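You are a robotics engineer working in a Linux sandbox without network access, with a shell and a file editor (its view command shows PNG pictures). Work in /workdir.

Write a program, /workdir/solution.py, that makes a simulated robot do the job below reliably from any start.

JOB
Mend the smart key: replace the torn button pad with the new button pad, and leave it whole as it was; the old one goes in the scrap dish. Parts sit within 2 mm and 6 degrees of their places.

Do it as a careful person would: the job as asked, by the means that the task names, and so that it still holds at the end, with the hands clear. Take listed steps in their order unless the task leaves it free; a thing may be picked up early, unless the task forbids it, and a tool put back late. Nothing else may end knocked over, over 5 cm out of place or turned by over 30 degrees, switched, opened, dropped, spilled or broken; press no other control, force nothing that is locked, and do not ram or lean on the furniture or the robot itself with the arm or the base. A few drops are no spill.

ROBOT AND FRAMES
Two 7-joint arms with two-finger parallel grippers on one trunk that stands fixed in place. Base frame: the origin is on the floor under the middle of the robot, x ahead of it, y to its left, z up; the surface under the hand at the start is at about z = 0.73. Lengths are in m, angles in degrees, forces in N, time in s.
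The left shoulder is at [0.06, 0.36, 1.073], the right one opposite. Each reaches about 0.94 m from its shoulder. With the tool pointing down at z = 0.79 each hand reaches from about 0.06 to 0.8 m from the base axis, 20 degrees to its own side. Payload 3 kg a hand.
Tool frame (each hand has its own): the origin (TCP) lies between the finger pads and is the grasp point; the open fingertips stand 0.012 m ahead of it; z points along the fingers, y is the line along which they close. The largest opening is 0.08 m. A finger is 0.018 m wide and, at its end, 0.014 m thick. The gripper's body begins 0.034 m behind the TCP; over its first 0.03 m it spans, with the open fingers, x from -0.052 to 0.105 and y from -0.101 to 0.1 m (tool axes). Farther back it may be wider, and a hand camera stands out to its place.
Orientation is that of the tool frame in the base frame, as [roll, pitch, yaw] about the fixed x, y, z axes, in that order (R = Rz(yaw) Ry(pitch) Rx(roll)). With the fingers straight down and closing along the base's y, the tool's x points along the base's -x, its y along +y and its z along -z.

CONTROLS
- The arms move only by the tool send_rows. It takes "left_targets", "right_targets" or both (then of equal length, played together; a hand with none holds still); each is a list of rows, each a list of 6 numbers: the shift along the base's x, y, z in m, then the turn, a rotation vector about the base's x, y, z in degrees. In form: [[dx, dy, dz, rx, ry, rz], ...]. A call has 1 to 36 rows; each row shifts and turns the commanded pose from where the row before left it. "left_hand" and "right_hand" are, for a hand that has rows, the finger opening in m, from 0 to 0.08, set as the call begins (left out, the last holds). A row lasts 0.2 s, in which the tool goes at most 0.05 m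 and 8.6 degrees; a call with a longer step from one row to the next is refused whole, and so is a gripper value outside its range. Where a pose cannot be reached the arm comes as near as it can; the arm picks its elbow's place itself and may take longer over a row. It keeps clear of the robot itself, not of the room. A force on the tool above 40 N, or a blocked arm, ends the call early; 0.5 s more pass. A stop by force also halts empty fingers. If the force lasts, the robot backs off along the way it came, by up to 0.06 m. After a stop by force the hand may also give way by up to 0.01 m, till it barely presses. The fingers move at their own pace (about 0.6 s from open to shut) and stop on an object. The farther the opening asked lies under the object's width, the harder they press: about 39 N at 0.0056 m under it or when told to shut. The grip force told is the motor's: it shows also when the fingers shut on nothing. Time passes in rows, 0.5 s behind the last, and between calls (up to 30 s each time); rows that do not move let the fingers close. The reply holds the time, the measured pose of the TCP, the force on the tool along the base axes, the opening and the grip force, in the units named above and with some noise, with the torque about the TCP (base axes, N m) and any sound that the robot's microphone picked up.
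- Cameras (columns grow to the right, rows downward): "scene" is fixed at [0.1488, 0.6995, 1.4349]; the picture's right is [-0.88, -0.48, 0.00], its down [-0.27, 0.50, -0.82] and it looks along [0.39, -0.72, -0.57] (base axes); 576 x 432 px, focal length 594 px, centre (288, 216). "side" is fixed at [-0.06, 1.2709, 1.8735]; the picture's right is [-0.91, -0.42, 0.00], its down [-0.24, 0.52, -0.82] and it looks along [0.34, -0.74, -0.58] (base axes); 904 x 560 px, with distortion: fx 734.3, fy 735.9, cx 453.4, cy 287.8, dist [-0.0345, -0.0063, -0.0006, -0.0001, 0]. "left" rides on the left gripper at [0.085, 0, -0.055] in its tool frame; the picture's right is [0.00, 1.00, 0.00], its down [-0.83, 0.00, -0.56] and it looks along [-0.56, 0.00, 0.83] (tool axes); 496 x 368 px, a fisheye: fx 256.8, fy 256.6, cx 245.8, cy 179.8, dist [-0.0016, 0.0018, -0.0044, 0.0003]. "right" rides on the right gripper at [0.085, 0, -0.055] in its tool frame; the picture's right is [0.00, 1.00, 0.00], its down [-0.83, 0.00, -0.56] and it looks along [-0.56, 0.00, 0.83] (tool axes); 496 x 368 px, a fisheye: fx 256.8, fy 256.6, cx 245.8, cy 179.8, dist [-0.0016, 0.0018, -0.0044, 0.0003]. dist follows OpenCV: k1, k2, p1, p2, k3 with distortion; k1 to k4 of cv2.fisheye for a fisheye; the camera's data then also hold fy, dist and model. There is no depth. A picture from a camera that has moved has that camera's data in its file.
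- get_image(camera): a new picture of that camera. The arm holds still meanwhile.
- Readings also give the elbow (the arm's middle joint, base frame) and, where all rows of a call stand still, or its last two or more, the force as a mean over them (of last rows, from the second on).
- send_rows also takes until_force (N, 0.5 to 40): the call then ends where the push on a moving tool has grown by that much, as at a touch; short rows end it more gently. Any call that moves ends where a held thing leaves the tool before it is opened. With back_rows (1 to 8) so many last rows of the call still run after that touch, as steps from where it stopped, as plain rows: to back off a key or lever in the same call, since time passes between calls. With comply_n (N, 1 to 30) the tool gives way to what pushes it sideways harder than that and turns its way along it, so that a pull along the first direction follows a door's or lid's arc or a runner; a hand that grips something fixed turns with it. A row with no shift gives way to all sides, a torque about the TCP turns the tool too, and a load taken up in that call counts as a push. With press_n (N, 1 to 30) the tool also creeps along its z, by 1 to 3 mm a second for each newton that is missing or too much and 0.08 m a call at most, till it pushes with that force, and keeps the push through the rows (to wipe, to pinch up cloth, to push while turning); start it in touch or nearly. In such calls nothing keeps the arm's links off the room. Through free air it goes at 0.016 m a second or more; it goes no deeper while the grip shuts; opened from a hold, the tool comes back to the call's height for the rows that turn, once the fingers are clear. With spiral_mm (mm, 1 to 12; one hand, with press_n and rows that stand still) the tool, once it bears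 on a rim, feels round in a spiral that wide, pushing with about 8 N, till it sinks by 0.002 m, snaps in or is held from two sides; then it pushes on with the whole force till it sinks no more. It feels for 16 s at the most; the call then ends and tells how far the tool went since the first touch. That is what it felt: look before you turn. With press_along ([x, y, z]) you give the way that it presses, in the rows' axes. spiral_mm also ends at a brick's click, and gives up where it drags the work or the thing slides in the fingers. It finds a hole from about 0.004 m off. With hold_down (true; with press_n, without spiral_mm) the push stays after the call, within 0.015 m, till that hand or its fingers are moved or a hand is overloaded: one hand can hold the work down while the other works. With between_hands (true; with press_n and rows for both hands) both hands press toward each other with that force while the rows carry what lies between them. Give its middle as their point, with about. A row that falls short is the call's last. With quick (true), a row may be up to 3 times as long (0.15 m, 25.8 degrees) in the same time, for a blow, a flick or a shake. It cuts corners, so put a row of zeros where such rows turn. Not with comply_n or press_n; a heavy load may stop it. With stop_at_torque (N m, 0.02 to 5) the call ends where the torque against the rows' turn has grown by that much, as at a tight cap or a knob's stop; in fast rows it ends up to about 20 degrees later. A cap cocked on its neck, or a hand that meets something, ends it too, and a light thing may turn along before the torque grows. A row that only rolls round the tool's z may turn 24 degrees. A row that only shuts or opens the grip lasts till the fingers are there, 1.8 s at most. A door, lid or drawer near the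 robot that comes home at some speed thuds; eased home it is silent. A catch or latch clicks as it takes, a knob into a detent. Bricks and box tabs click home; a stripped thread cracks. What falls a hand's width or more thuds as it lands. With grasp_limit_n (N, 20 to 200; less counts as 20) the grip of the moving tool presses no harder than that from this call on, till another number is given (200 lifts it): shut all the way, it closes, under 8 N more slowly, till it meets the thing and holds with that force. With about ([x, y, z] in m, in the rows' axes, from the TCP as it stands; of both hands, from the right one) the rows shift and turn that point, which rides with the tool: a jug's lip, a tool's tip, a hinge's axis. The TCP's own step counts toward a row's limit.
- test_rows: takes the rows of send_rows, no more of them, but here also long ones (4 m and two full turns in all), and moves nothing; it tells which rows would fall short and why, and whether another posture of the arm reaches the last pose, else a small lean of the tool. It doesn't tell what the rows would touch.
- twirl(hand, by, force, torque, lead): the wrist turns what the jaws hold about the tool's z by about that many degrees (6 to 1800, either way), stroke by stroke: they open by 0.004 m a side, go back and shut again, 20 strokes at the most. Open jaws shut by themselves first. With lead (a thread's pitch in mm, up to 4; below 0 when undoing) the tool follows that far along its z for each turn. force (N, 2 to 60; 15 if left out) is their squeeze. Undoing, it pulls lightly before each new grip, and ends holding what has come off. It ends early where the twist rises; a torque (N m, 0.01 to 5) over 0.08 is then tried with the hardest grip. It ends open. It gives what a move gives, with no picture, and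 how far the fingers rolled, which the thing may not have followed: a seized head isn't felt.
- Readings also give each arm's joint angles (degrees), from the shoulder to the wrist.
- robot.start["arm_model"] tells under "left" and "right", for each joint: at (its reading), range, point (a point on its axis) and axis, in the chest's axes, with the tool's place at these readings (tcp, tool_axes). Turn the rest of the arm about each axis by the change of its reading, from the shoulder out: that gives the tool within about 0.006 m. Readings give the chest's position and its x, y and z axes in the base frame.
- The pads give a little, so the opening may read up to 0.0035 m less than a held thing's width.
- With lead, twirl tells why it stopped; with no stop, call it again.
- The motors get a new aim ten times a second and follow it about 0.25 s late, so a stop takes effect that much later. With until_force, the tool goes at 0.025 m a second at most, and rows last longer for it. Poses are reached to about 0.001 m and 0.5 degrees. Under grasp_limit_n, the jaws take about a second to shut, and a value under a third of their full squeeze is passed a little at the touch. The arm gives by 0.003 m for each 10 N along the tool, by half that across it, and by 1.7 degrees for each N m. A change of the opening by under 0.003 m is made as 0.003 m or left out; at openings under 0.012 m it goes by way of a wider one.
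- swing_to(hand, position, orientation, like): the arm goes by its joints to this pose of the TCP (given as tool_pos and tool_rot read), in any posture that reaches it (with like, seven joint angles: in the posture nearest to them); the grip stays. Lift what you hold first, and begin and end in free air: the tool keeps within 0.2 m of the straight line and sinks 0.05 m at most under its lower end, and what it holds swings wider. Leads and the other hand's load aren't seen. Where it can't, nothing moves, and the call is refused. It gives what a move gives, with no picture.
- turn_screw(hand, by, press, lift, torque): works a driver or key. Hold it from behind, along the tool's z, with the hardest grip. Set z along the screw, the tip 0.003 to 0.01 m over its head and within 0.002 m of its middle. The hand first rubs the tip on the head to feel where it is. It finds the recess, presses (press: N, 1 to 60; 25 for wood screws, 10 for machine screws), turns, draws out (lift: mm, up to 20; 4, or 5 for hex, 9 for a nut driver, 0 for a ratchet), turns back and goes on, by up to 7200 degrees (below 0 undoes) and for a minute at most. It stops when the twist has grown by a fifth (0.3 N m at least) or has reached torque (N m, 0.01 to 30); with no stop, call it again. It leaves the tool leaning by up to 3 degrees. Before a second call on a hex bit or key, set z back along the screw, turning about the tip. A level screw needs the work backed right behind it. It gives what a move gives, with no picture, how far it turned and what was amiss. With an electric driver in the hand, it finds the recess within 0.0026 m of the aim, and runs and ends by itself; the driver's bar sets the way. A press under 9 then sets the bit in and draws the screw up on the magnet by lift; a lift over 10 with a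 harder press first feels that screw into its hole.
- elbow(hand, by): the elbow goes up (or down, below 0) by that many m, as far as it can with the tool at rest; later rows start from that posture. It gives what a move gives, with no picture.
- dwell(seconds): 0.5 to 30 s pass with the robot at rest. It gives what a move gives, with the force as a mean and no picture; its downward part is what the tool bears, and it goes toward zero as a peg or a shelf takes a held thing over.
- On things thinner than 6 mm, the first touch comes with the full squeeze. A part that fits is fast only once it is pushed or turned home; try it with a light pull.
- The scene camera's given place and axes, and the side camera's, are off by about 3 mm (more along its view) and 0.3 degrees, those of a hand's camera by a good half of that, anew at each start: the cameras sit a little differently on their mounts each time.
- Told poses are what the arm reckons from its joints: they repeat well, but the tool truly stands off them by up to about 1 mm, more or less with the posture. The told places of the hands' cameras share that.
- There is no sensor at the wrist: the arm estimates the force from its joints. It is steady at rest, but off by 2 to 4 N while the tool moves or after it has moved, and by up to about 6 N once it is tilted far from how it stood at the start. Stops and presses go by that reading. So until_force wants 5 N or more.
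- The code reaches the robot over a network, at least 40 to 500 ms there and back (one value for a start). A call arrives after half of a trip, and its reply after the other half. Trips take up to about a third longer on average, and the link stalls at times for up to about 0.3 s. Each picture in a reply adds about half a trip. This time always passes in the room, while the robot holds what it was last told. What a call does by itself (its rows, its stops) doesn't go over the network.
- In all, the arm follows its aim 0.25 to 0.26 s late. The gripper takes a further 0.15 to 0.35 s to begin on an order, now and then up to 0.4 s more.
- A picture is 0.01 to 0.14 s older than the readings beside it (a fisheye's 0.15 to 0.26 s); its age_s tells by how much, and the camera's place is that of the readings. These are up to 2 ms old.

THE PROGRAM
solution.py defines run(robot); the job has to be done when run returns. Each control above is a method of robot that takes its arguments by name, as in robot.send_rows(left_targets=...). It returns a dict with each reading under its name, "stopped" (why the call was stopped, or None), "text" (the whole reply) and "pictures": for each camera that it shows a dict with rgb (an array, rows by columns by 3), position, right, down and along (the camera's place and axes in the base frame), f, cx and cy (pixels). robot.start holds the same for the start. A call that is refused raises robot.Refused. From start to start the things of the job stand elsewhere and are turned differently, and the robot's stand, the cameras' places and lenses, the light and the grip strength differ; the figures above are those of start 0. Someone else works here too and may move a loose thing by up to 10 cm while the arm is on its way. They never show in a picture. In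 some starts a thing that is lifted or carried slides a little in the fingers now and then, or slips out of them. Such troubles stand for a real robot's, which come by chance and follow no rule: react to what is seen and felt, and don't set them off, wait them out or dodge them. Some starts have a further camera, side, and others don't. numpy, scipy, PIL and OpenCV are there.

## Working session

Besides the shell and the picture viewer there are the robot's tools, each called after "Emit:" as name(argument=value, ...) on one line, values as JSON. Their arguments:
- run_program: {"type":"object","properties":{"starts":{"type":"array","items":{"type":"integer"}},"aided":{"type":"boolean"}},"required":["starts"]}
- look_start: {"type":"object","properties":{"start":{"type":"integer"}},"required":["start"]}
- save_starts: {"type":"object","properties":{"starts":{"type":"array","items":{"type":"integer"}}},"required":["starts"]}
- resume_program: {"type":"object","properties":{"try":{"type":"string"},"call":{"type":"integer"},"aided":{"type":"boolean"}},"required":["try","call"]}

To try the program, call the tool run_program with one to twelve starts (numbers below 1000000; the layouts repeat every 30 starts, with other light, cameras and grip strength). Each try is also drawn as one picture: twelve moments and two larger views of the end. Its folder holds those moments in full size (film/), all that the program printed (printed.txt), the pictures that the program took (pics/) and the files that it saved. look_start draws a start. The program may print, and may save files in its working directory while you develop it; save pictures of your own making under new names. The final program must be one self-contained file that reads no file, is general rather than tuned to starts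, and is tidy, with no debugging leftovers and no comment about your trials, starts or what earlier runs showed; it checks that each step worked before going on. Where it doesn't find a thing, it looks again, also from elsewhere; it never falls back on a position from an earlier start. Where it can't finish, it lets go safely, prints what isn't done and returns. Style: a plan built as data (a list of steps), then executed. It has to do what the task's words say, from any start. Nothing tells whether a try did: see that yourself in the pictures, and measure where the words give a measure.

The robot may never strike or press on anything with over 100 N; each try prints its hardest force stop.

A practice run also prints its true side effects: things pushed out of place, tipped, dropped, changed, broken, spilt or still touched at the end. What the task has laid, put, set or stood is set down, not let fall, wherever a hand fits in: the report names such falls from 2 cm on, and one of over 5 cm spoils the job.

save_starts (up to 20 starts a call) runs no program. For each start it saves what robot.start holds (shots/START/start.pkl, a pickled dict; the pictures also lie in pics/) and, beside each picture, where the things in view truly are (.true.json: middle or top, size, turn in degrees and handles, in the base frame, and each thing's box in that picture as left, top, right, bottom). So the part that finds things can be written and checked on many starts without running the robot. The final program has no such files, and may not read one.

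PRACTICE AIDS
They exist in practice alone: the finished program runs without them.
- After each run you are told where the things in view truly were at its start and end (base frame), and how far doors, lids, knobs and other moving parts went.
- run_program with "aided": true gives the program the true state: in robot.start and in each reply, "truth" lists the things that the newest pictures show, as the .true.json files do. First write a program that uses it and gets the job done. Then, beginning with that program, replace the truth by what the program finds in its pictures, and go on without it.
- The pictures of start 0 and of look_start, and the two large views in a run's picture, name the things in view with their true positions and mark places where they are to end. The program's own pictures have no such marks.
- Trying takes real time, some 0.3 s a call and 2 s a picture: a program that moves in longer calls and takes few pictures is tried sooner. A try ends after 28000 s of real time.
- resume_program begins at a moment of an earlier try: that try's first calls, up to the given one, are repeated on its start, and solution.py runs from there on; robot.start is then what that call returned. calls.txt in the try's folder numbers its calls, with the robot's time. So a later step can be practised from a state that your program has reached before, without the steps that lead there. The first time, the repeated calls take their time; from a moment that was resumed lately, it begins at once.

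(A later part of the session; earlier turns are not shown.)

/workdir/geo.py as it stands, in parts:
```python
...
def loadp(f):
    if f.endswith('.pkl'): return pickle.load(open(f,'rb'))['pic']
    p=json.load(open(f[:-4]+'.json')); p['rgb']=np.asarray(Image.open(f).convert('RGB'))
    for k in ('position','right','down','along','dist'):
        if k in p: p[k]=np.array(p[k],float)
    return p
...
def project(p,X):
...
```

View /workdir/v/a.png

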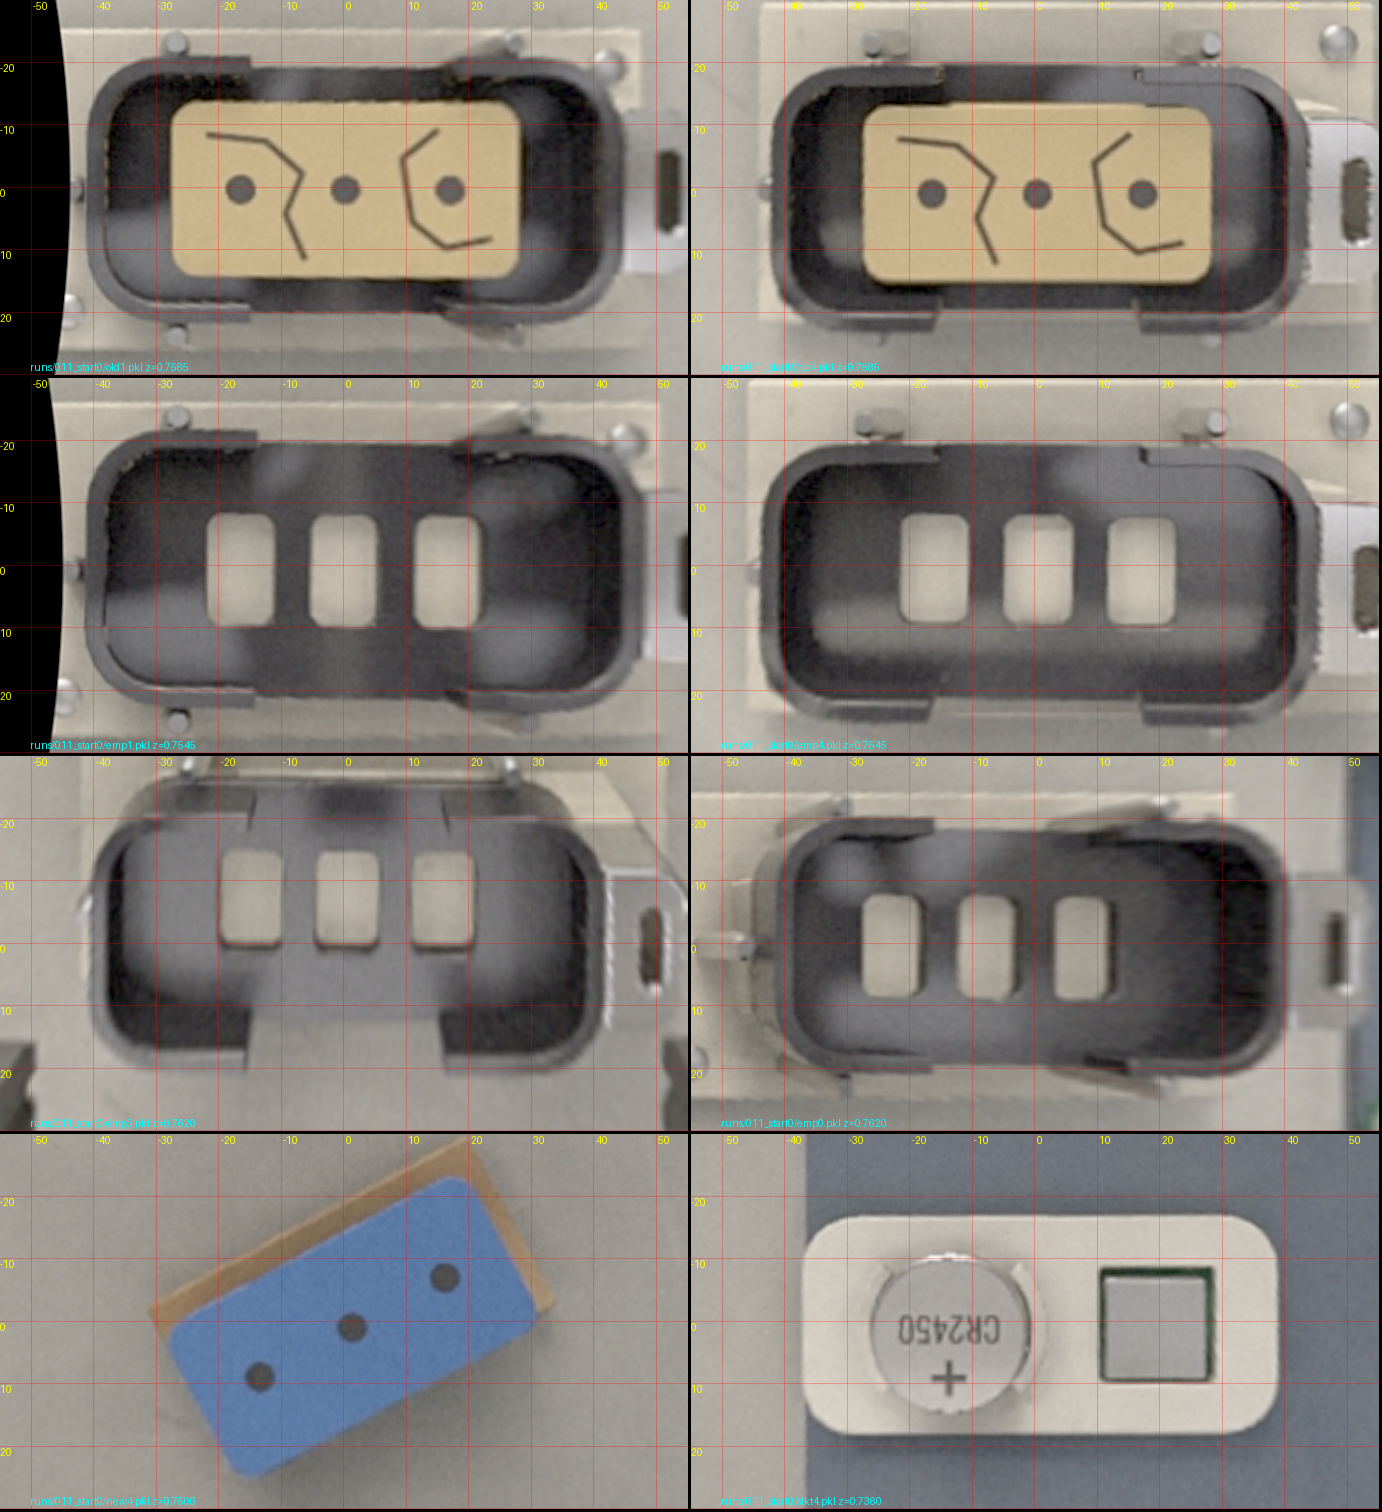

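View /workdir/v/b.png

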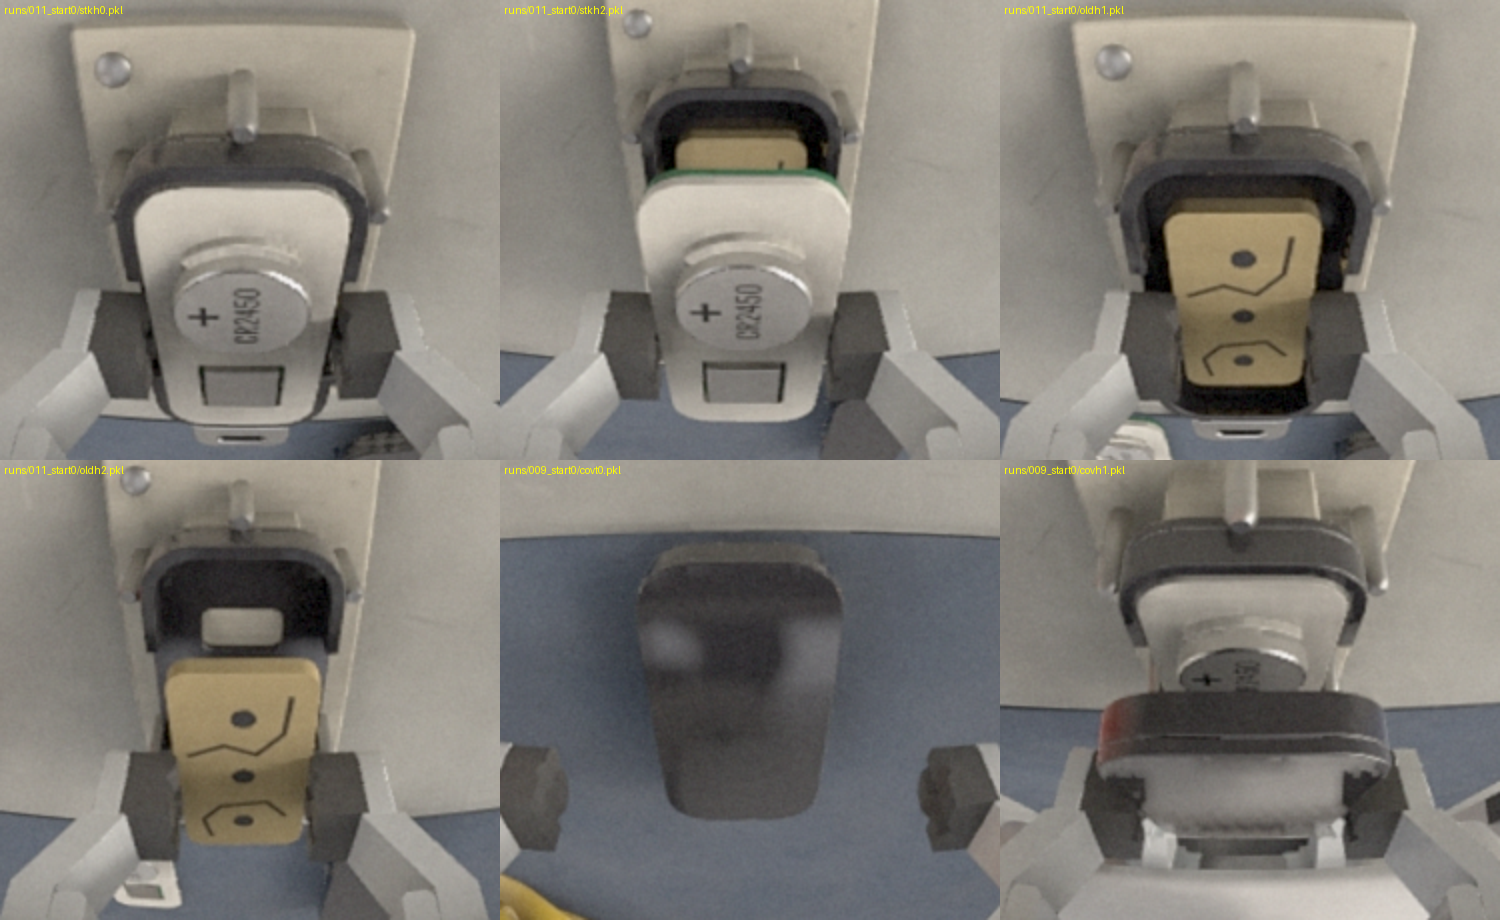

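```bash
cd /workdir; cat > ba.py <<'E'
import numpy as np, cv2, pickle
from scipy.spatial.transform import Rotation as Rot
from scipy.optimize import least_squares
from scipy.ndimage import map_coordinates, gaussian_filter1d
import geo
def load(f):
    d=pickle.load(open(f,'rb')); p=dict(d['pic']); h='right' if np.linalg.norm(p['position']-d['read']['right_tool_pos'])<0.12 else 'left'
    p['tR']=Rot.from_euler('xyz',d['read'][h+'_tool_rot'],degrees=True).as_matrix(); p['tp']=np.array(d['read'][h+'_tool_pos']); p['gap']=d['read'][h+'_finger_gap']
    return p
def corr(p,c):
    q=dict(p); q['position']=p['position']+p['tR']@c[:3]/1000
    D=Rot.from_rotvec(p['tR']@np.radians(c[3:6])).as_matrix()
    for k in ('right','down','along'): q[k]=D@p[k]
    return q
def rr(L,W,r,n=(14,7,3),c=(0,0)):
    P=[];N=[]
    for s in (1,-1):
        for t in (np.arange(n[0])+.5)/n[0]*2-1: P.append([t*(L/2-r),s*W/2]);N.append([0,s])
        for t in (np.arange(n[1])+.5)/n[1]*2-1: P.append([s*L/2,t*(W/2-r)]);N.append([s,0])
        for q in (1,-1):
            for a in (np.arange(n[2])+.5)/n[2]*np.pi/2: P.append([s*(L/2-r+r*np.cos(a)),q*(W/2-r+r*np.sin(a))]);N.append([s*np.cos(a),q*np.sin(a)])
    return np.array(P,float)+c,np.array(N,float)
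def world(pose,P,z):
    a=np.radians(pose[3]); R=np.array([[np.cos(a),-np.sin(a)],[np.sin(a),np.cos(a)]])
    return np.c_[P@R.T+pose[:2],np.broadcast_to(z,len(P))+pose[2]]/1000
def measure(p,X,X2,rng,pol):
    a=geo.project(p,X); t=geo.project(p,X2)-a; t/=np.linalg.norm(t,axis=1)[:,None]; return a,t
def edges(p,X,Nw,rng,pol):
    a=geo.project(p,X); T=np.cross([0,0,1],Nw); t=geo.project(p,X+T*1e-4)-a; t/=np.linalg.norm(t,axis=1)[:,None]
    n=np.c_[-t[:,1],t[:,0]]; n*=np.sign(((geo.project(p,X+Nw*1e-4)-a)*n).sum(1))[:,None]
    s=np.arange(-rng-2,rng+2.01,0.25)
    pts=a[:,None,None]+n[:,None,None]*s[None,:,None,None]+t[:,None,None]*np.array([-1,0,1])[None,None,:,None]
    prof=np.stack([map_coordinates(p['rgb'][...,c].astype(float),[pts[...,1],pts[...,0]],order=1).mean(2) for c in range(3)],-1)
    g=gaussian_filter1d(prof,3,axis=1,order=1)*4
    m=np.linalg.norm(g,axis=2) if pol==0 else pol*g.sum(2)/1.7
    m2=m*(np.abs(s)<=rng); i=np.clip(m2.argmax(1),1,len(s)-2); k=np.arange(len(X))
    d=(m[k,i-1]-m[k,i+1])/(2*(m[k,i-1]-2*m[k,i]+m[k,i+1])-1e-9)
    ok=(m[k,i]>4)&(np.abs(s[i])<rng)&(np.abs(d)<=1)&(a[:,0]>8)&(a[:,0]<488)&(a[:,1]>8)&(a[:,1]<340)
    return a+n*(s[i]+0.25*d)[:,None],n,ok
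E
cat > ba1.py <<'E'
from ba import *
R9='runs/009_start0/';R11='runs/011_start0/'
P=dict(cx=0,cy=0,cz=0,rx=0,ry=0,rz=0, ds=17,dr=2.4,pL=56,pW=28,pr=4,pt=4, hL=11,hW=18,hr=2.5,hs=17,ht=2.4,
 cL=84,cW=42,cr=12,sL=77,sW=35,sr=9,st=3.5,wu=19,wL=18,wW=18,eu=-14,er=12.2,ez=5,oL=84,oW=42,orr=12,oz=7.5,lu=49,lL=5,lW=13)
S={'new':(R11,[331,-14,750,-62]),'old':(R11,[465,-10.5,758.5,90]),'emp':(R11,[465,-10.5,754.5,90]),'cov':(R9,[465,-10,771,90]),'stk':(R9,[465,-10.3,762,90]),'stkt':(R11,[514.5,130,735.6,90])}
for k,(r,v) in S.items():
    for j,n in enumerate('xyza'): P[k+n]=v[j]
def contours(k,P):
    if k in('new','old'):
        return [(rr(P['pL'],P['pW'],P['pr']),0,-P['pt'] if k=='new' else None,0)]+[(rr(2*P['dr'],2*P['dr'],P['dr'],(0,0,3),(u*P['ds'],0)),0,0,1) for u in(-1,0,1)]
    if k=='emp': return [(rr(P['hL'],P['hW'],P['hr'],(3,5,1),(u*P['hs'],0)),-P['ht'],0,-1) for u in(-1,0,1)]+[(rr(P['oL'],P['oW'],P['orr'],(0,5,5)),P['oz'],None,1)]
    if k=='cov': return [(rr(P['cL'],P['cW'],P['cr'],(14,5,5)),0,None,1)]
    if k in('stk','stkt'): return [(rr(P['sL'],P['sW'],P['sr'],(14,5,5)),0,None if k=='stkt' else 0,-1),(rr(P['wL'],P['wW'],.5,(5,5,0),(P['wu'],0)),0,0,1)]
V={k:[load(r+f'{k}{i}.pkl') for i in range(6)] for k,(r,v) in S.items()}
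if np.linalg.norm(V['new'][5]['tp'][:2]-[.331,-.014])>.01: V['new'].pop()
def pts(k,P,p,fix=None):
    pose=np.array([P[k+n] for n in 'xyza']); out=[]
    for j,((Q,N),zf,zn,pol) in enumerate(contours(k,P)):
        X=world(pose,Q,zf); Nw=world(pose*[0,0,0,1],N,0)*1000
        near=((p['position']-X)*Nw).sum(1)>0 if fix is None else fix[j]
        X=world(pose,Q,np.where(near,zn or 0,zf)); out.append((X,Nw,pol,near,(~near)|(zn is not None)))
    return out
free=[n for n in P if n not in('stkz_','newz','st','eu','er','ez','lu','lL','lW','ds','hs','pL','sL','cL')]
for rng in (6,4,2.5,2,1.5):
    c=np.array([P[n] for n in('cx','cy','cz','rx','ry','rz')]); obs=[]
    for k in V:
        for p in V[k]:
            q=corr(p,c); o=pts(k,P,q); obs.append((k,p,[x[3] for x in o],[edges(q,X,Nw,rng,pol)+(use,) for X,Nw,pol,near,use in o]))
    def res(x,split=False):
        Q={**P,**dict(zip(free,x))}; c=np.array([Q[n] for n in('cx','cy','cz','rx','ry','rz')]); r=[]
        for k,p,fix,E in obs:
            q=corr(p,c); r.append(np.concatenate([((geo.project(q,o[0])-e)*n).sum(1)[ok&use] for o,(e,n,ok,use) in zip(pts(k,Q,q,fix),E)]))
        return r if split else np.concatenate(r+[(x-x0)*(0.05 if rng<3 else 3*np.array([n[0] not in 'cn' and n[-1] not in 'xya' or n in('cW','cr') for n in free])+.05)])
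    x0=np.array([P[n] for n in free],float)
    s=least_squares(res,x0,loss='cauchy',f_scale=max(.4,rng/4),max_nfev=12); P.update(zip(free,s.x))
print({k:round(float(v),2) for k,v in P.items()})
print([ (o[0],round(float(np.median(np.abs(r))),2)) for o,r in zip(obs,res(s.x,True))])
pickle.dump(P,open('P.pkl','wb'))
E
time python3 ba1.py
```

```text
{'cx': 0.65, 'cy': -0.42, 'cz': -1.31, 'rx': -0.07, 'ry': -0.04, 'rz': -0.14, 'ds': 17.0, 'dr': 2.35, 'pL': 56.0, 'pW': 28.21, 'pr': 4.29, 'pt': 3.88, 'hL': 11.0, 'hW': 18.05, 'hr': 2.7, 'hs': 17.0, 'ht': 1.8, 'cL': 84.0, 'cW': 41.72, 'cr': 12.68, 'sL': 77.0, 'sW': 35.24, 'sr': 8.61, 'st': 3.5, 'wu': 19.03, 'wL': 19.08, 'wW': 19.03, 'eu': -14.0, 'er': 12.2, 'ez': 5.0, 'oL': 83.93, 'oW': 41.51, 'orr': 12.04, 'oz': 7.55, 'lu': 49.0, 'lL': 5.0, 'lW': 13.0, 'newx': 331.7, 'newy': -12.78, 'newz': 750.0, 'newa': -61.63, 'oldx': 465.67, 'oldy': -9.89, 'oldz': 758.58, 'olda': 89.86, 'empx': 465.91, 'empy': -9.56, 'empz': 754.42, 'empa': 89.38, 'covx': 465.72, 'covy': -9.16, 'covz': 770.9, 'cova': 90.16, 'stkx': 465.69, 'stky': -9.4, 'stkz': 762.11, 'stka': 89.67, 'stktx': 515.01, 'stkty': 130.75, 'stktz': 736.01, 'stkta': 90.32}
[('new', 0.38), ('new', 0.19), ('new', 0.15), ('new', 0.09), ('new', 0.16), ('new', 0.16), ('old', 0.19), ('old', 0.17), ('old', 0.2), ('old', 0.19), ('old', 0.36), ('old', 0.25), ('emp', 0.14), ('emp', 0.35), ('emp', 0.26), ('emp', 0.16), ('emp', 0.33), ('emp', 0.22), ('cov', 0.19), ('cov', 0.22), ('cov', 0.09), ('cov', 0.3), ('cov', 0.83), ('cov', 0.17), ('stk', 0.26), ('stk', 0.47), ('stk', 0.38), ('stk', 0.29), ('stk', 0.57), ('stk', 0.41), ('stkt', 0.18), ('stkt', 0.34), ('stkt', 0.21), ('stkt', 0.22), ('stkt', 0.32), ('stkt', 0.28)]
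real	0m26.657s
user	0m29.132s
sys	0m0.132s
```

```bash
cd /workdir; ls; ls runs; cat lib0.py; cat geo.py
```

```text
P.pkl
ba.py
ba1.py
crop.py
geo.py
lib0.py
main.py
main_seq.py
mont.py
pics
runs
shots
solution.py
start0
v
003_start0
004_start0
005_start0
006_start0
007_start0
008_start0
009_start0
010_start0
011_start0
import numpy as np, cv2, pickle
from scipy.spatial.transform import Rotation as Rot
DOWN = Rot.from_euler('xyz',[180,0,180],degrees=True)
def Rz(a): return Rot.from_euler('z',a,degrees=True)
def Rx(a): return Rot.from_euler('x',a,degrees=True)
def Ry(a): return Rot.from_euler('y',a,degrees=True)
CAM_P=np.array([0.085,0,-0.055]); CAM_A=np.array([-0.563,0,0.8264])
class Bot:
    def __init__(s,robot):
        s.r=robot; s.last=robot.start; s.img=robot.start; s.quiet=False
        if 'left_tool_pos' not in s.last: s.last=robot.dwell(seconds=0.5)
        s.cmd={h:s.pose(h) for h in ('left','right')}
    def pose(s,h):
        return np.array(s.last[h+'_tool_pos'],float), Rot.from_euler('xyz',s.last[h+'_tool_rot'],degrees=True)
    def rows(s,h,p,R,step=0.04,ang=7.5,n=None):
        p0,R0=s.cmd[h]
        d=np.array(p)-p0; rv=np.degrees(((R if R is not None else R0)*R0.inv()).as_rotvec())
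        if n is None: n=int(max(1,np.ceil(np.linalg.norm(d)/step),np.ceil(np.linalg.norm(rv)/ang)))
        return [list(map(float,np.r_[d,rv]/n))]*n
    def send(s,h,rows,hand=None,show=True,**k):
        a={h+'_targets':rows}
        if hand is not None: a[h+'_hand']=hand
        s.last=s.r.send_rows(**a,**k)
        p,R=s.cmd[h]
        for r in rows: p=p+r[:3]; R=Rot.from_rotvec(np.radians(r[3:]))*R
        s.cmd[h]=(p,R)
        if s.last['stopped'] or 'press_n' in k or 'comply_n' in k: s.cmd[h]=s.pose(h)
        if show or s.last['stopped'] or 'heard' in s.last: s.show(h)
        return s.last
    def show(s,h):
        L=s.last; p,R=s.pose(h); r=(R*(Rz(90)*DOWN).inv()).as_rotvec(degrees=True)
        print('t%.0f'%L['time'],h[0],L[h+'_tool_pos'],np.round(r,1).tolist(),'F',L[h+'_ft_force'],'g',L[h+'_finger_gap'],L[h+'_grip_force'],(L['stopped'] or '')[:60],L.get('heard',''))
    def move(s,h,p,R=None,hand=None,step=0.04,ang=7.5,n=None,show=False,**k):
        rows=s.rows(h,p,R,step,ang,n)
        while rows:
            s.send(h,rows[:36],hand,show,**k); rows=rows[36:]
        return s.last
    def grip(s,h,w,n=5,**k):
        return s.send(h,[[0]*6]*n,w,**k)
    def look(s,c,name=None):
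        r=s.r.get_image(camera=c); s.img=r
        p=r['pictures'][c]
        if name: pickle.dump({'pic':p,'read':{k:v for k,v in {**s.last,**r}.items() if k!='pictures'}},open(name+'.pkl','wb'))
        return p
    def view(s,h,target,R,dist):
        return s.move(h,np.array(target)-R.apply(CAM_P+dist*CAM_A),R)
    def truth(s,*names):
        for t in s.img.get('truth',[]):
            if any(w in t['name'] for w in names):
                print('    ',t['name'],t.get('centre',t.get('top')),t.get('yaw'),t.get('tilt'),t.get('foot_top_z'))
    def to(s,h,p,R=None,hand=None,**k):
        s.move(h,p,R,hand,**k)
        for i in range(4):
            e=np.array(p)-s.pose(h)[0]
            if np.abs(e).max()<0.00025: break
            s.move(h,s.cmd[h][0]+0.8*e)
        s.show(h)
    def touch(s,h,d,f=6,step=0.001):
        n=int(np.ceil(d/step))
        return s.send(h,[[0,0,-d/n,0,0,0]]*n,until_force=f)
    def views(s,c,name,h='right'):
        for i,(yaw,back,up) in enumerate([(90,0,0.03),(90,-0.05,0.035),(45,0,0.03),(0,0,0.03),(0,-0.06,0.035),(180,0,0.03)]):
            R=Rz(yaw)*DOWN
            s.move(h,np.array(c)+R.apply([back,0,0])+[0,0,up],R,0.08); s.send(h,[[0]*6],show=False)
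            s.look(h,'%s%d'%(name,i))
        s.move(h,s.cmd[h][0],Rz(90)*DOWN)
import numpy as np, cv2, pickle, json
from PIL import Image, ImageDraw
def loadp(f):
    if f.endswith('.pkl'): return pickle.load(open(f,'rb'))['pic']
    p=json.load(open(f[:-4]+'.json')); p['rgb']=np.asarray(Image.open(f).convert('RGB'))
    for k in ('position','right','down','along','dist'):
        if k in p: p[k]=np.array(p[k],float)
    return p
def axes(p): return np.array([p['right'],p['down'],p['along']],float)
def project(p,X):
    X=np.asarray(X,float); c=(X-p['position'])@axes(p).T
    x,y,z=c[...,0],c[...,1],c[...,2]
    m=p.get('model')
    if m=='fisheye':
        r=np.hypot(x,y)+1e-12; t=np.arctan2(r,z); k=p['dist']; t2=t*t
        s=t*(1+t2*(k[0]+t2*(k[1]+t2*(k[2]+t2*k[3]))))/r; a,b=x*s,y*s
    else:
        a,b=x/z,y/z
        if 'dist' in p:
            k1,k2,p1,p2,k3=p['dist']; r2=a*a+b*b; s=1+r2*(k1+r2*(k2+r2*k3))
            a,b=a*s+2*p1*a*b+p2*(r2+2*a*a), b*s+p1*(r2+2*b*b)+2*p2*a*b
    return np.stack([p['cx']+p['f']*a,p['cy']+p.get('fy',p['f'])*b],-1)
def ray(p,uv):
    uv=np.asarray(uv,float)
    a=(uv[...,0]-p['cx'])/p['f']; b=(uv[...,1]-p['cy'])/p.get('fy',p['f'])
    assert p.get('model')=='fisheye'
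    d=np.hypot(a,b)+1e-12; t=d.copy(); k=p['dist']
    for _ in range(8):
        t2=t*t; t=d/(1+t2*(k[0]+t2*(k[1]+t2*(k[2]+t2*k[3]))))
    c=np.stack([np.sin(t)*a/d,np.sin(t)*b/d,np.cos(t)],-1)
    return c@axes(p)
def onz(p,uv,z):
    d=ray(p,uv); return p['position']+d*((z-p['position'][2])/d[...,2])[...,None]
def plane(p,o,u,v,w,h,res):
    U,V=np.meshgrid(np.arange(-w/2,w/2,res)+res/2,np.arange(-h/2,h/2,res)+res/2)
    X=np.array(o)+U[...,None]*np.array(u)+V[...,None]*np.array(v)
    uv=project(p,X).astype('float32')
    return cv2.remap(p['rgb'],uv[...,0],uv[...,1],cv2.INTER_CUBIC)
def grid(im,w,h,res,step=0.01,gamma=1,label=''):
    im=Image.fromarray((255*(im/255.)**gamma).astype('uint8')); d=ImageDraw.Draw(im,'RGBA')
    for k in range(-40,41):
        x=im.width/2+k*step/res-.5; y=im.height/2+k*step/res-.5
        if 0<=x<im.width: d.line([(x,0),(x,im.height)],fill=(255,0,0,70)); d.text((x+2,0),'%g'%round(k*step*1000),fill=(255,255,0))
        if 0<=y<im.height: d.line([(0,y),(im.width,y)],fill=(255,0,0,70)); d.text((0,y),'%g'%round(k*step*1000),fill=(255,255,0))
    d.text((30,im.height-14),label,fill=(0,255,255))
    return im
def tile(ims,cols,dst):
    ims=[Image.fromarray(i) if isinstance(i,np.ndarray) else i for i in ims]
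    w=max(i.width for i in ims)+3; h=max(i.height for i in ims)+3
    M=Image.new('RGB',(w*cols,h*((len(ims)+cols-1)//cols)))
    for i,im in enumerate(ims): M.paste(im,((i%cols)*w,(i//cols)*h))
    M.save(dst)
def top(f,c,w=0.13,h=0.07,res=0.0002,gamma=0.7,step=0.01):
    p=loadp(f) if isinstance(f,str) else f
    return grid(plane(p,c,[0,1,0],[1,0,0],w,h,res),w,h,res,step,gamma,'%s z=%.4f'%(f if isinstance(f,str) else '',c[2]))
def tri(ps,uvs):
    A=np.zeros((3,3));b=np.zeros(3)
    for p,uv in zip(ps,uvs):
        d=ray(p,uv); M=np.eye(3)-np.outer(d,d); A+=M; b+=M@p['position']
    X=np.linalg.solve(A,b); return X,[project(p,X)-uv for p,uv in zip(ps,uvs)]
```

```bash
cd /workdir; cat main_seq.py; echo ------; cat main.py; echo ------; cat ba.py; echo -----; cat ba1.py; cat mont.py
```

```text
def run(robot):
    b=Bot(robot)
    K=np.array([0.465,-0.010,0])
    th,ph=35,25
    R=Rz(90)*DOWN
    RR=Rx(ph)*R; RL=Rx(-th)*Rz(-90)*DOWN
    b.move('left',[0.5,0.3,1.0],RL,0.036)
    b.move('right',K+[0,0.0,0.85],R)
    b.views(K+[0,0,0.771],'cov')
    b.move('right',K+[0,0.0,0.83],RR,0.058)
    b.to('right',K+[0,0.0,0.772],RR,step=0.02)
    c,s=np.cos(np.radians(th)),np.sin(np.radians(th))
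    ui=0.0435; zi=0.7585
    P=K+[0,ui+0.009*c+0.012*s,zi-0.009*s+0.012*c]
    zl=RL.apply([0,0,1])
    b.move('left',P-0.05*zl+[0,0,0.02],RL)
    b.to('left',P,RL,step=0.02)
    b.grip('left',0.0,6)
    b.send('left',[[0,0,-0.001,0,0,0]]*2+[[0]*6]*2)
    b.grip('right',0.0,6); b.look('right','covh0')
    b.send('right',[[0,0,0.001,0,0,0]]*8+[[0,0,0.004,0,0,0]]*3); b.look('right','covh1'); b.truth()
    b.grip('left',0.036)
    b.move('left',P-0.05*zl+[0,0,0.02],RL,0.08)
    b.move('left',K+[0.0,0.33,0.92],RL)
    C=K+[-0.06,0.14,0]
    b.move('right',C+[0,0,0.792],RR); b.move('right',C+[0,0,0.755],RR,step=0.02); b.touch('right',0.012); b.look('right','covh2'); b.truth()
    b.grip('right',0.06); b.move('right',C+[0,0,0.80],RR)
    b.views(C+[0,0,0.746],'covt')
    b.move('right',K+[0,0,0.80],R)
    b.views(K+[0,0,0.765],'stk')
    b.move('right',K+[0,0,0.80],R,0.048)
    b.to('right',K+[0,0,0.775],R); b.touch('right',0.012); b.look('right','stkh0')
    b.send('right',[[0,0,0.0025,0,0,0]]); b.grip('right',0.0,6); b.look('right','stkh1')
    b.send('right',[[0,0,0.002,0,0,0]]*5+[[0,0,0.005,0,0,0]]*3); b.look('right','stkh2'); b.truth()
    S=K+[0.05,0.14,0]
    b.move('right',S+[0,0,0.79],R); b.move('right',S+[0,0,0.75],R,step=0.02); b.touch('right',0.012); b.look('right','stkh3'); b.truth()
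    b.grip('right',0.05); b.move('right',S+[0,0,0.80],R)
    b.views(S+[0,0,0.74],'stkt')
    b.move('right',K+[0,0,0.80],R)
    b.views(K+[0,0,0.762],'old')
    b.move('right',K+[0,0,0.80],R,0.042)
    b.to('right',K+[0,0,0.775],R); b.touch('right',0.012); b.look('right','oldh0')
    b.send('right',[[0,0,0.0025,0,0,0]]); b.grip('right',0.0,8,grasp_limit_n=20); b.look('right','oldh1')
    b.send('right',[[0,0,0.002,0,0,0]]*5+[[0,0,0.005,0,0,0]]*3); b.look('right','oldh2'); b.truth()
    D=np.array([0.607,-0.016,0])
    b.move('right',D+[0,0,0.79],R); b.move('right',D+[0,0,0.755],R,step=0.02); b.touch('right',0.014); b.look('right','oldh3'); b.truth()
    b.grip('right',0.034); b.move('right',D+[0,0,0.80],R); b.look('right','dish')
    b.move('right',K+[0,0,0.80],R)
    b.views(K+[0,0,0.762],'emp')
    N=np.array([0.331,-0.014,0])
    b.move('right',N+[0,0,0.81],R)
    b.views(N+[0,0,0.755],'new')
------
def run(robot):
    b=Bot(robot); h='right'
    K=np.array([0.465,-0.010,0])
    R=Rz(90)*DOWN
    ST=('board','carrier','cell','shell')
    b.move(h,K+[0,0,0.80],R,0.039)
    b.to(h,K+[0,0,0.777],R); b.touch(h,0.014); b.look(h,'stkh0')
    b.send(h,[[0,0,0.0015,0,0,0]]); b.grip(h,0.0,6); b.look(h,'stkh1')
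    b.send(h,[[0,0,0.002,0,0,0]]*5+[[0,0,0.005,0,0,0]]*3); b.look(h,'stkh2'); b.truth(*ST)
    S=K+[0.05,0.14,0]
    b.move(h,S+[0,0,0.79],R); b.move(h,S+[0,0,0.75],R,step=0.02); b.touch(h,0.012); b.look(h,'stkh3'); b.truth(*ST)
    b.grip(h,0.045); b.move(h,S+[0,0,0.80],R)
    b.views(S+[0,0,0.74],'stkt'); b.truth(*ST)
    b.move(h,K+[0,0,0.80],R)
    b.views(K+[0,0,0.762],'old'); b.truth('torn','shell')
    b.move(h,K+[0,0,0.80],R,0.036)
    b.to(h,K+[0,0,0.775],R); b.touch(h,0.012); b.look(h,'oldh0')
    b.send(h,[[0,0,0.001,0,0,0]]); b.grip(h,0.0,8,grasp_limit_n=20); b.look(h,'oldh1')
    b.send(h,[[0,0,0.002,0,0,0]]*5+[[0,0,0.005,0,0,0]]*3); b.look(h,'oldh2'); b.truth('torn','shell')
    D=np.array([0.607,-0.016,0])
    b.move(h,D+[0,0,0.79],R); b.move(h,D+[0,0,0.755],R,step=0.02); b.touch(h,0.014); b.look(h,'oldh3'); b.truth('torn')
    b.grip(h,0.033); b.move(h,D+[0,0,0.80],R); b.look(h,'dish'); b.truth('torn','dish')
    b.move(h,K+[0,0,0.80],R)
    b.views(K+[0,0,0.762],'emp'); b.truth('shell')
    N=np.array([0.331,-0.014,0])
    b.move(h,N+[0,0,0.81],R)
    b.views(N+[0,0,0.755],'new')
------
import numpy as np, cv2, pickle
from scipy.spatial.transform import Rotation as Rot
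from scipy.optimize import least_squares
from scipy.ndimage import map_coordinates, gaussian_filter1d
import geo
def load(f):
    d=pickle.load(open(f,'rb')); p=dict(d['pic']); h='right' if np.linalg.norm(p['position']-d['read']['right_tool_pos'])<0.12 else 'left'
    p['tR']=Rot.from_euler('xyz',d['read'][h+'_tool_rot'],degrees=True).as_matrix(); p['tp']=np.array(d['read'][h+'_tool_pos']); p['gap']=d['read'][h+'_finger_gap']
    return p
def corr(p,c):
    q=dict(p); q['position']=p['position']+p['tR']@c[:3]/1000
    D=Rot.from_rotvec(p['tR']@np.radians(c[3:6])).as_matrix()
    for k in ('right','down','along'): q[k]=D@p[k]
    return q
def rr(L,W,r,n=(14,7,3),c=(0,0)):
    P=[];N=[]
    for s in (1,-1):
        for t in (np.arange(n[0])+.5)/n[0]*2-1: P.append([t*(L/2-r),s*W/2]);N.append([0,s])
        for t in (np.arange(n[1])+.5)/n[1]*2-1: P.append([s*L/2,t*(W/2-r)]);N.append([s,0])
        for q in (1,-1):
            for a in (np.arange(n[2])+.5)/n[2]*np.pi/2: P.append([s*(L/2-r+r*np.cos(a)),q*(W/2-r+r*np.sin(a))]);N.append([s*np.cos(a),q*np.sin(a)])
    return np.array(P,float)+c,np.array(N,float)
def world(pose,P,z):
    a=np.radians(pose[3]); R=np.array([[np.cos(a),-np.sin(a)],[np.sin(a),np.cos(a)]])
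    return np.c_[P@R.T+pose[:2],np.broadcast_to(z,len(P))+pose[2]]/1000
def measure(p,X,X2,rng,pol):
    a=geo.project(p,X); t=geo.project(p,X2)-a; t/=np.linalg.norm(t,axis=1)[:,None]; return a,t
def edges(p,X,Nw,rng,pol):
    a=geo.project(p,X); T=np.cross([0,0,1],Nw); t=geo.project(p,X+T*1e-4)-a; t/=np.linalg.norm(t,axis=1)[:,None]
    n=np.c_[-t[:,1],t[:,0]]; n*=np.sign(((geo.project(p,X+Nw*1e-4)-a)*n).sum(1))[:,None]
    s=np.arange(-rng-2,rng+2.01,0.25)
    pts=a[:,None,None]+n[:,None,None]*s[None,:,None,None]+t[:,None,None]*np.array([-1,0,1])[None,None,:,None]
    prof=np.stack([map_coordinates(p['rgb'][...,c].astype(float),[pts[...,1],pts[...,0]],order=1).mean(2) for c in range(3)],-1)
    g=gaussian_filter1d(prof,3,axis=1,order=1)*4
    m=np.linalg.norm(g,axis=2) if pol==0 else pol*g.sum(2)/1.7
    m2=m*(np.abs(s)<=rng); i=np.clip(m2.argmax(1),1,len(s)-2); k=np.arange(len(X))
    d=(m[k,i-1]-m[k,i+1])/(2*(m[k,i-1]-2*m[k,i]+m[k,i+1])-1e-9)
    ok=(m[k,i]>4)&(np.abs(s[i])<rng)&(np.abs(d)<=1)&(a[:,0]>8)&(a[:,0]<488)&(a[:,1]>8)&(a[:,1]<340)
    return a+n*(s[i]+0.25*d)[:,None],n,ok
-----
from ba import *
R9='runs/009_start0/';R11='runs/011_start0/'
P=dict(cx=0,cy=0,cz=0,rx=0,ry=0,rz=0, ds=17,dr=2.4,pL=56,pW=28,pr=4,pt=4, hL=11,hW=18,hr=2.5,hs=17,ht=2.4,
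 cL=84,cW=42,cr=12,sL=77,sW=35,sr=9,st=3.5,wu=19,wL=18,wW=18,eu=-14,er=12.2,ez=5,oL=84,oW=42,orr=12,oz=7.5,lu=49,lL=5,lW=13)
S={'new':(R11,[331,-14,750,-62]),'old':(R11,[465,-10.5,758.5,90]),'emp':(R11,[465,-10.5,754.5,90]),'cov':(R9,[465,-10,771,90]),'stk':(R9,[465,-10.3,762,90]),'stkt':(R11,[514.5,130,735.6,90])}
for k,(r,v) in S.items():
    for j,n in enumerate('xyza'): P[k+n]=v[j]
def contours(k,P):
    if k in('new','old'):
        return [(rr(P['pL'],P['pW'],P['pr']),0,-P['pt'] if k=='new' else None,0)]+[(rr(2*P['dr'],2*P['dr'],P['dr'],(0,0,3),(u*P['ds'],0)),0,0,1) for u in(-1,0,1)]
    if k=='emp': return [(rr(P['hL'],P['hW'],P['hr'],(3,5,1),(u*P['hs'],0)),-P['ht'],0,-1) for u in(-1,0,1)]+[(rr(P['oL'],P['oW'],P['orr'],(0,5,5)),P['oz'],None,1)]
    if k=='cov': return [(rr(P['cL'],P['cW'],P['cr'],(14,5,5)),0,None,1)]
    if k in('stk','stkt'): return [(rr(P['sL'],P['sW'],P['sr'],(14,5,5)),0,None if k=='stkt' else 0,-1),(rr(P['wL'],P['wW'],.5,(5,5,0),(P['wu'],0)),0,0,1)]
V={k:[load(r+f'{k}{i}.pkl') for i in range(6)] for k,(r,v) in S.items()}
if np.linalg.norm(V['new'][5]['tp'][:2]-[.331,-.014])>.01: V['new'].pop()
def pts(k,P,p,fix=None):
    pose=np.array([P[k+n] for n in 'xyza']); out=[]
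    for j,((Q,N),zf,zn,pol) in enumerate(contours(k,P)):
        X=world(pose,Q,zf); Nw=world(pose*[0,0,0,1],N,0)*1000
        near=((p['position']-X)*Nw).sum(1)>0 if fix is None else fix[j]
        X=world(pose,Q,np.where(near,zn or 0,zf)); out.append((X,Nw,pol,near,(~near)|(zn is not None)))
    return out
free=[n for n in P if n not in('stkz_','newz','st','eu','er','ez','lu','lL','lW','ds','hs','pL','sL','cL')]
for rng in (6,4,2.5,2,1.5):
    c=np.array([P[n] for n in('cx','cy','cz','rx','ry','rz')]); obs=[]
    for k in V:
        for p in V[k]:
            q=corr(p,c); o=pts(k,P,q); obs.append((k,p,[x[3] for x in o],[edges(q,X,Nw,rng,pol)+(use,) for X,Nw,pol,near,use in o]))
    def res(x,split=False):
        Q={**P,**dict(zip(free,x))}; c=np.array([Q[n] for n in('cx','cy','cz','rx','ry','rz')]); r=[]
        for k,p,fix,E in obs:
            q=corr(p,c); r.append(np.concatenate([((geo.project(q,o[0])-e)*n).sum(1)[ok&use] for o,(e,n,ok,use) in zip(pts(k,Q,q,fix),E)]))
        return r if split else np.concatenate(r+[(x-x0)*(0.05 if rng<3 else 3*np.array([n[0] not in 'cn' and n[-1] not in 'xya' or n in('cW','cr') for n in free])+.05)])
    x0=np.array([P[n] for n in free],float)
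    s=least_squares(res,x0,loss='cauchy',f_scale=max(.4,rng/4),max_nfev=12); P.update(zip(free,s.x))
print({k:round(float(v),2) for k,v in P.items()})
print([ (o[0],round(float(np.median(np.abs(r))),2)) for o,r in zip(obs,res(s.x,True))])
pickle.dump(P,open('P.pkl','wb'))
import sys,pickle,numpy as np
from PIL import Image, ImageDraw
def load(f):
    if f.endswith('.pkl'): return Image.fromarray(pickle.load(open(f,'rb'))['pic']['rgb'])
    return Image.open(f).convert('RGB')
def mont(files,dst,cols=2,sc=1.5,box=None,gamma=1):
    ims=[]
    for f in files:
        im=load(f)
        if box: im=im.crop(box)
        if gamma!=1: im=Image.fromarray((255*(np.asarray(im)/255.)**gamma).astype('uint8'))
        im=im.resize((int(im.width*sc),int(im.height*sc)),Image.BICUBIC)
        ImageDraw.Draw(im).text((4,4),'/'.join(f.split('/')[-3:]),fill=(255,255,0))
        ims.append(im)
    w=max(i.width for i in ims); h=max(i.height for i in ims)
    M=Image.new('RGB',(w*cols,h*((len(ims)+cols-1)//cols)))
    for i,im in enumerate(ims): M.paste(im,((i%cols)*w,(i//cols)*h))
    M.save(dst)
if __name__=='__main__':
    import argparse
    p=argparse.ArgumentParser(); p.add_argument('dst'); p.add_argument('files',nargs='+'); p.add_argument('-c',type=int,default=2); p.add_argument('-s',type=float,default=1.5); p.add_argument('-b'); p.add_argument('-g',type=float,default=1)
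    a=p.parse_args()
    mont(a.files,a.dst,a.c,a.s,tuple(map(int,a.b.split(','))) if a.b else None,a.g)
```

```bash
cd /workdir; python3 mont.py v/a.png runs/009_start0/cov1.pkl runs/009_start0/stk1.pkl runs/011_start0/old1.pkl runs/011_start0/emp1.pkl runs/011_start0/new1.pkl runs/011_start0/stkt1.pkl -c 3 -s 1.3; python3 mont.py v/b.png runs/009_start0/covh1.pkl runs/011_start0/stkh2.pkl runs/011_start0/oldh2.pkl runs/011_start0/stkh0.pkl runs/011_start0/oldh0.pkl runs/011_start0/dish.pkl -c 3 -s 1.3
```

```text
(no output)
```

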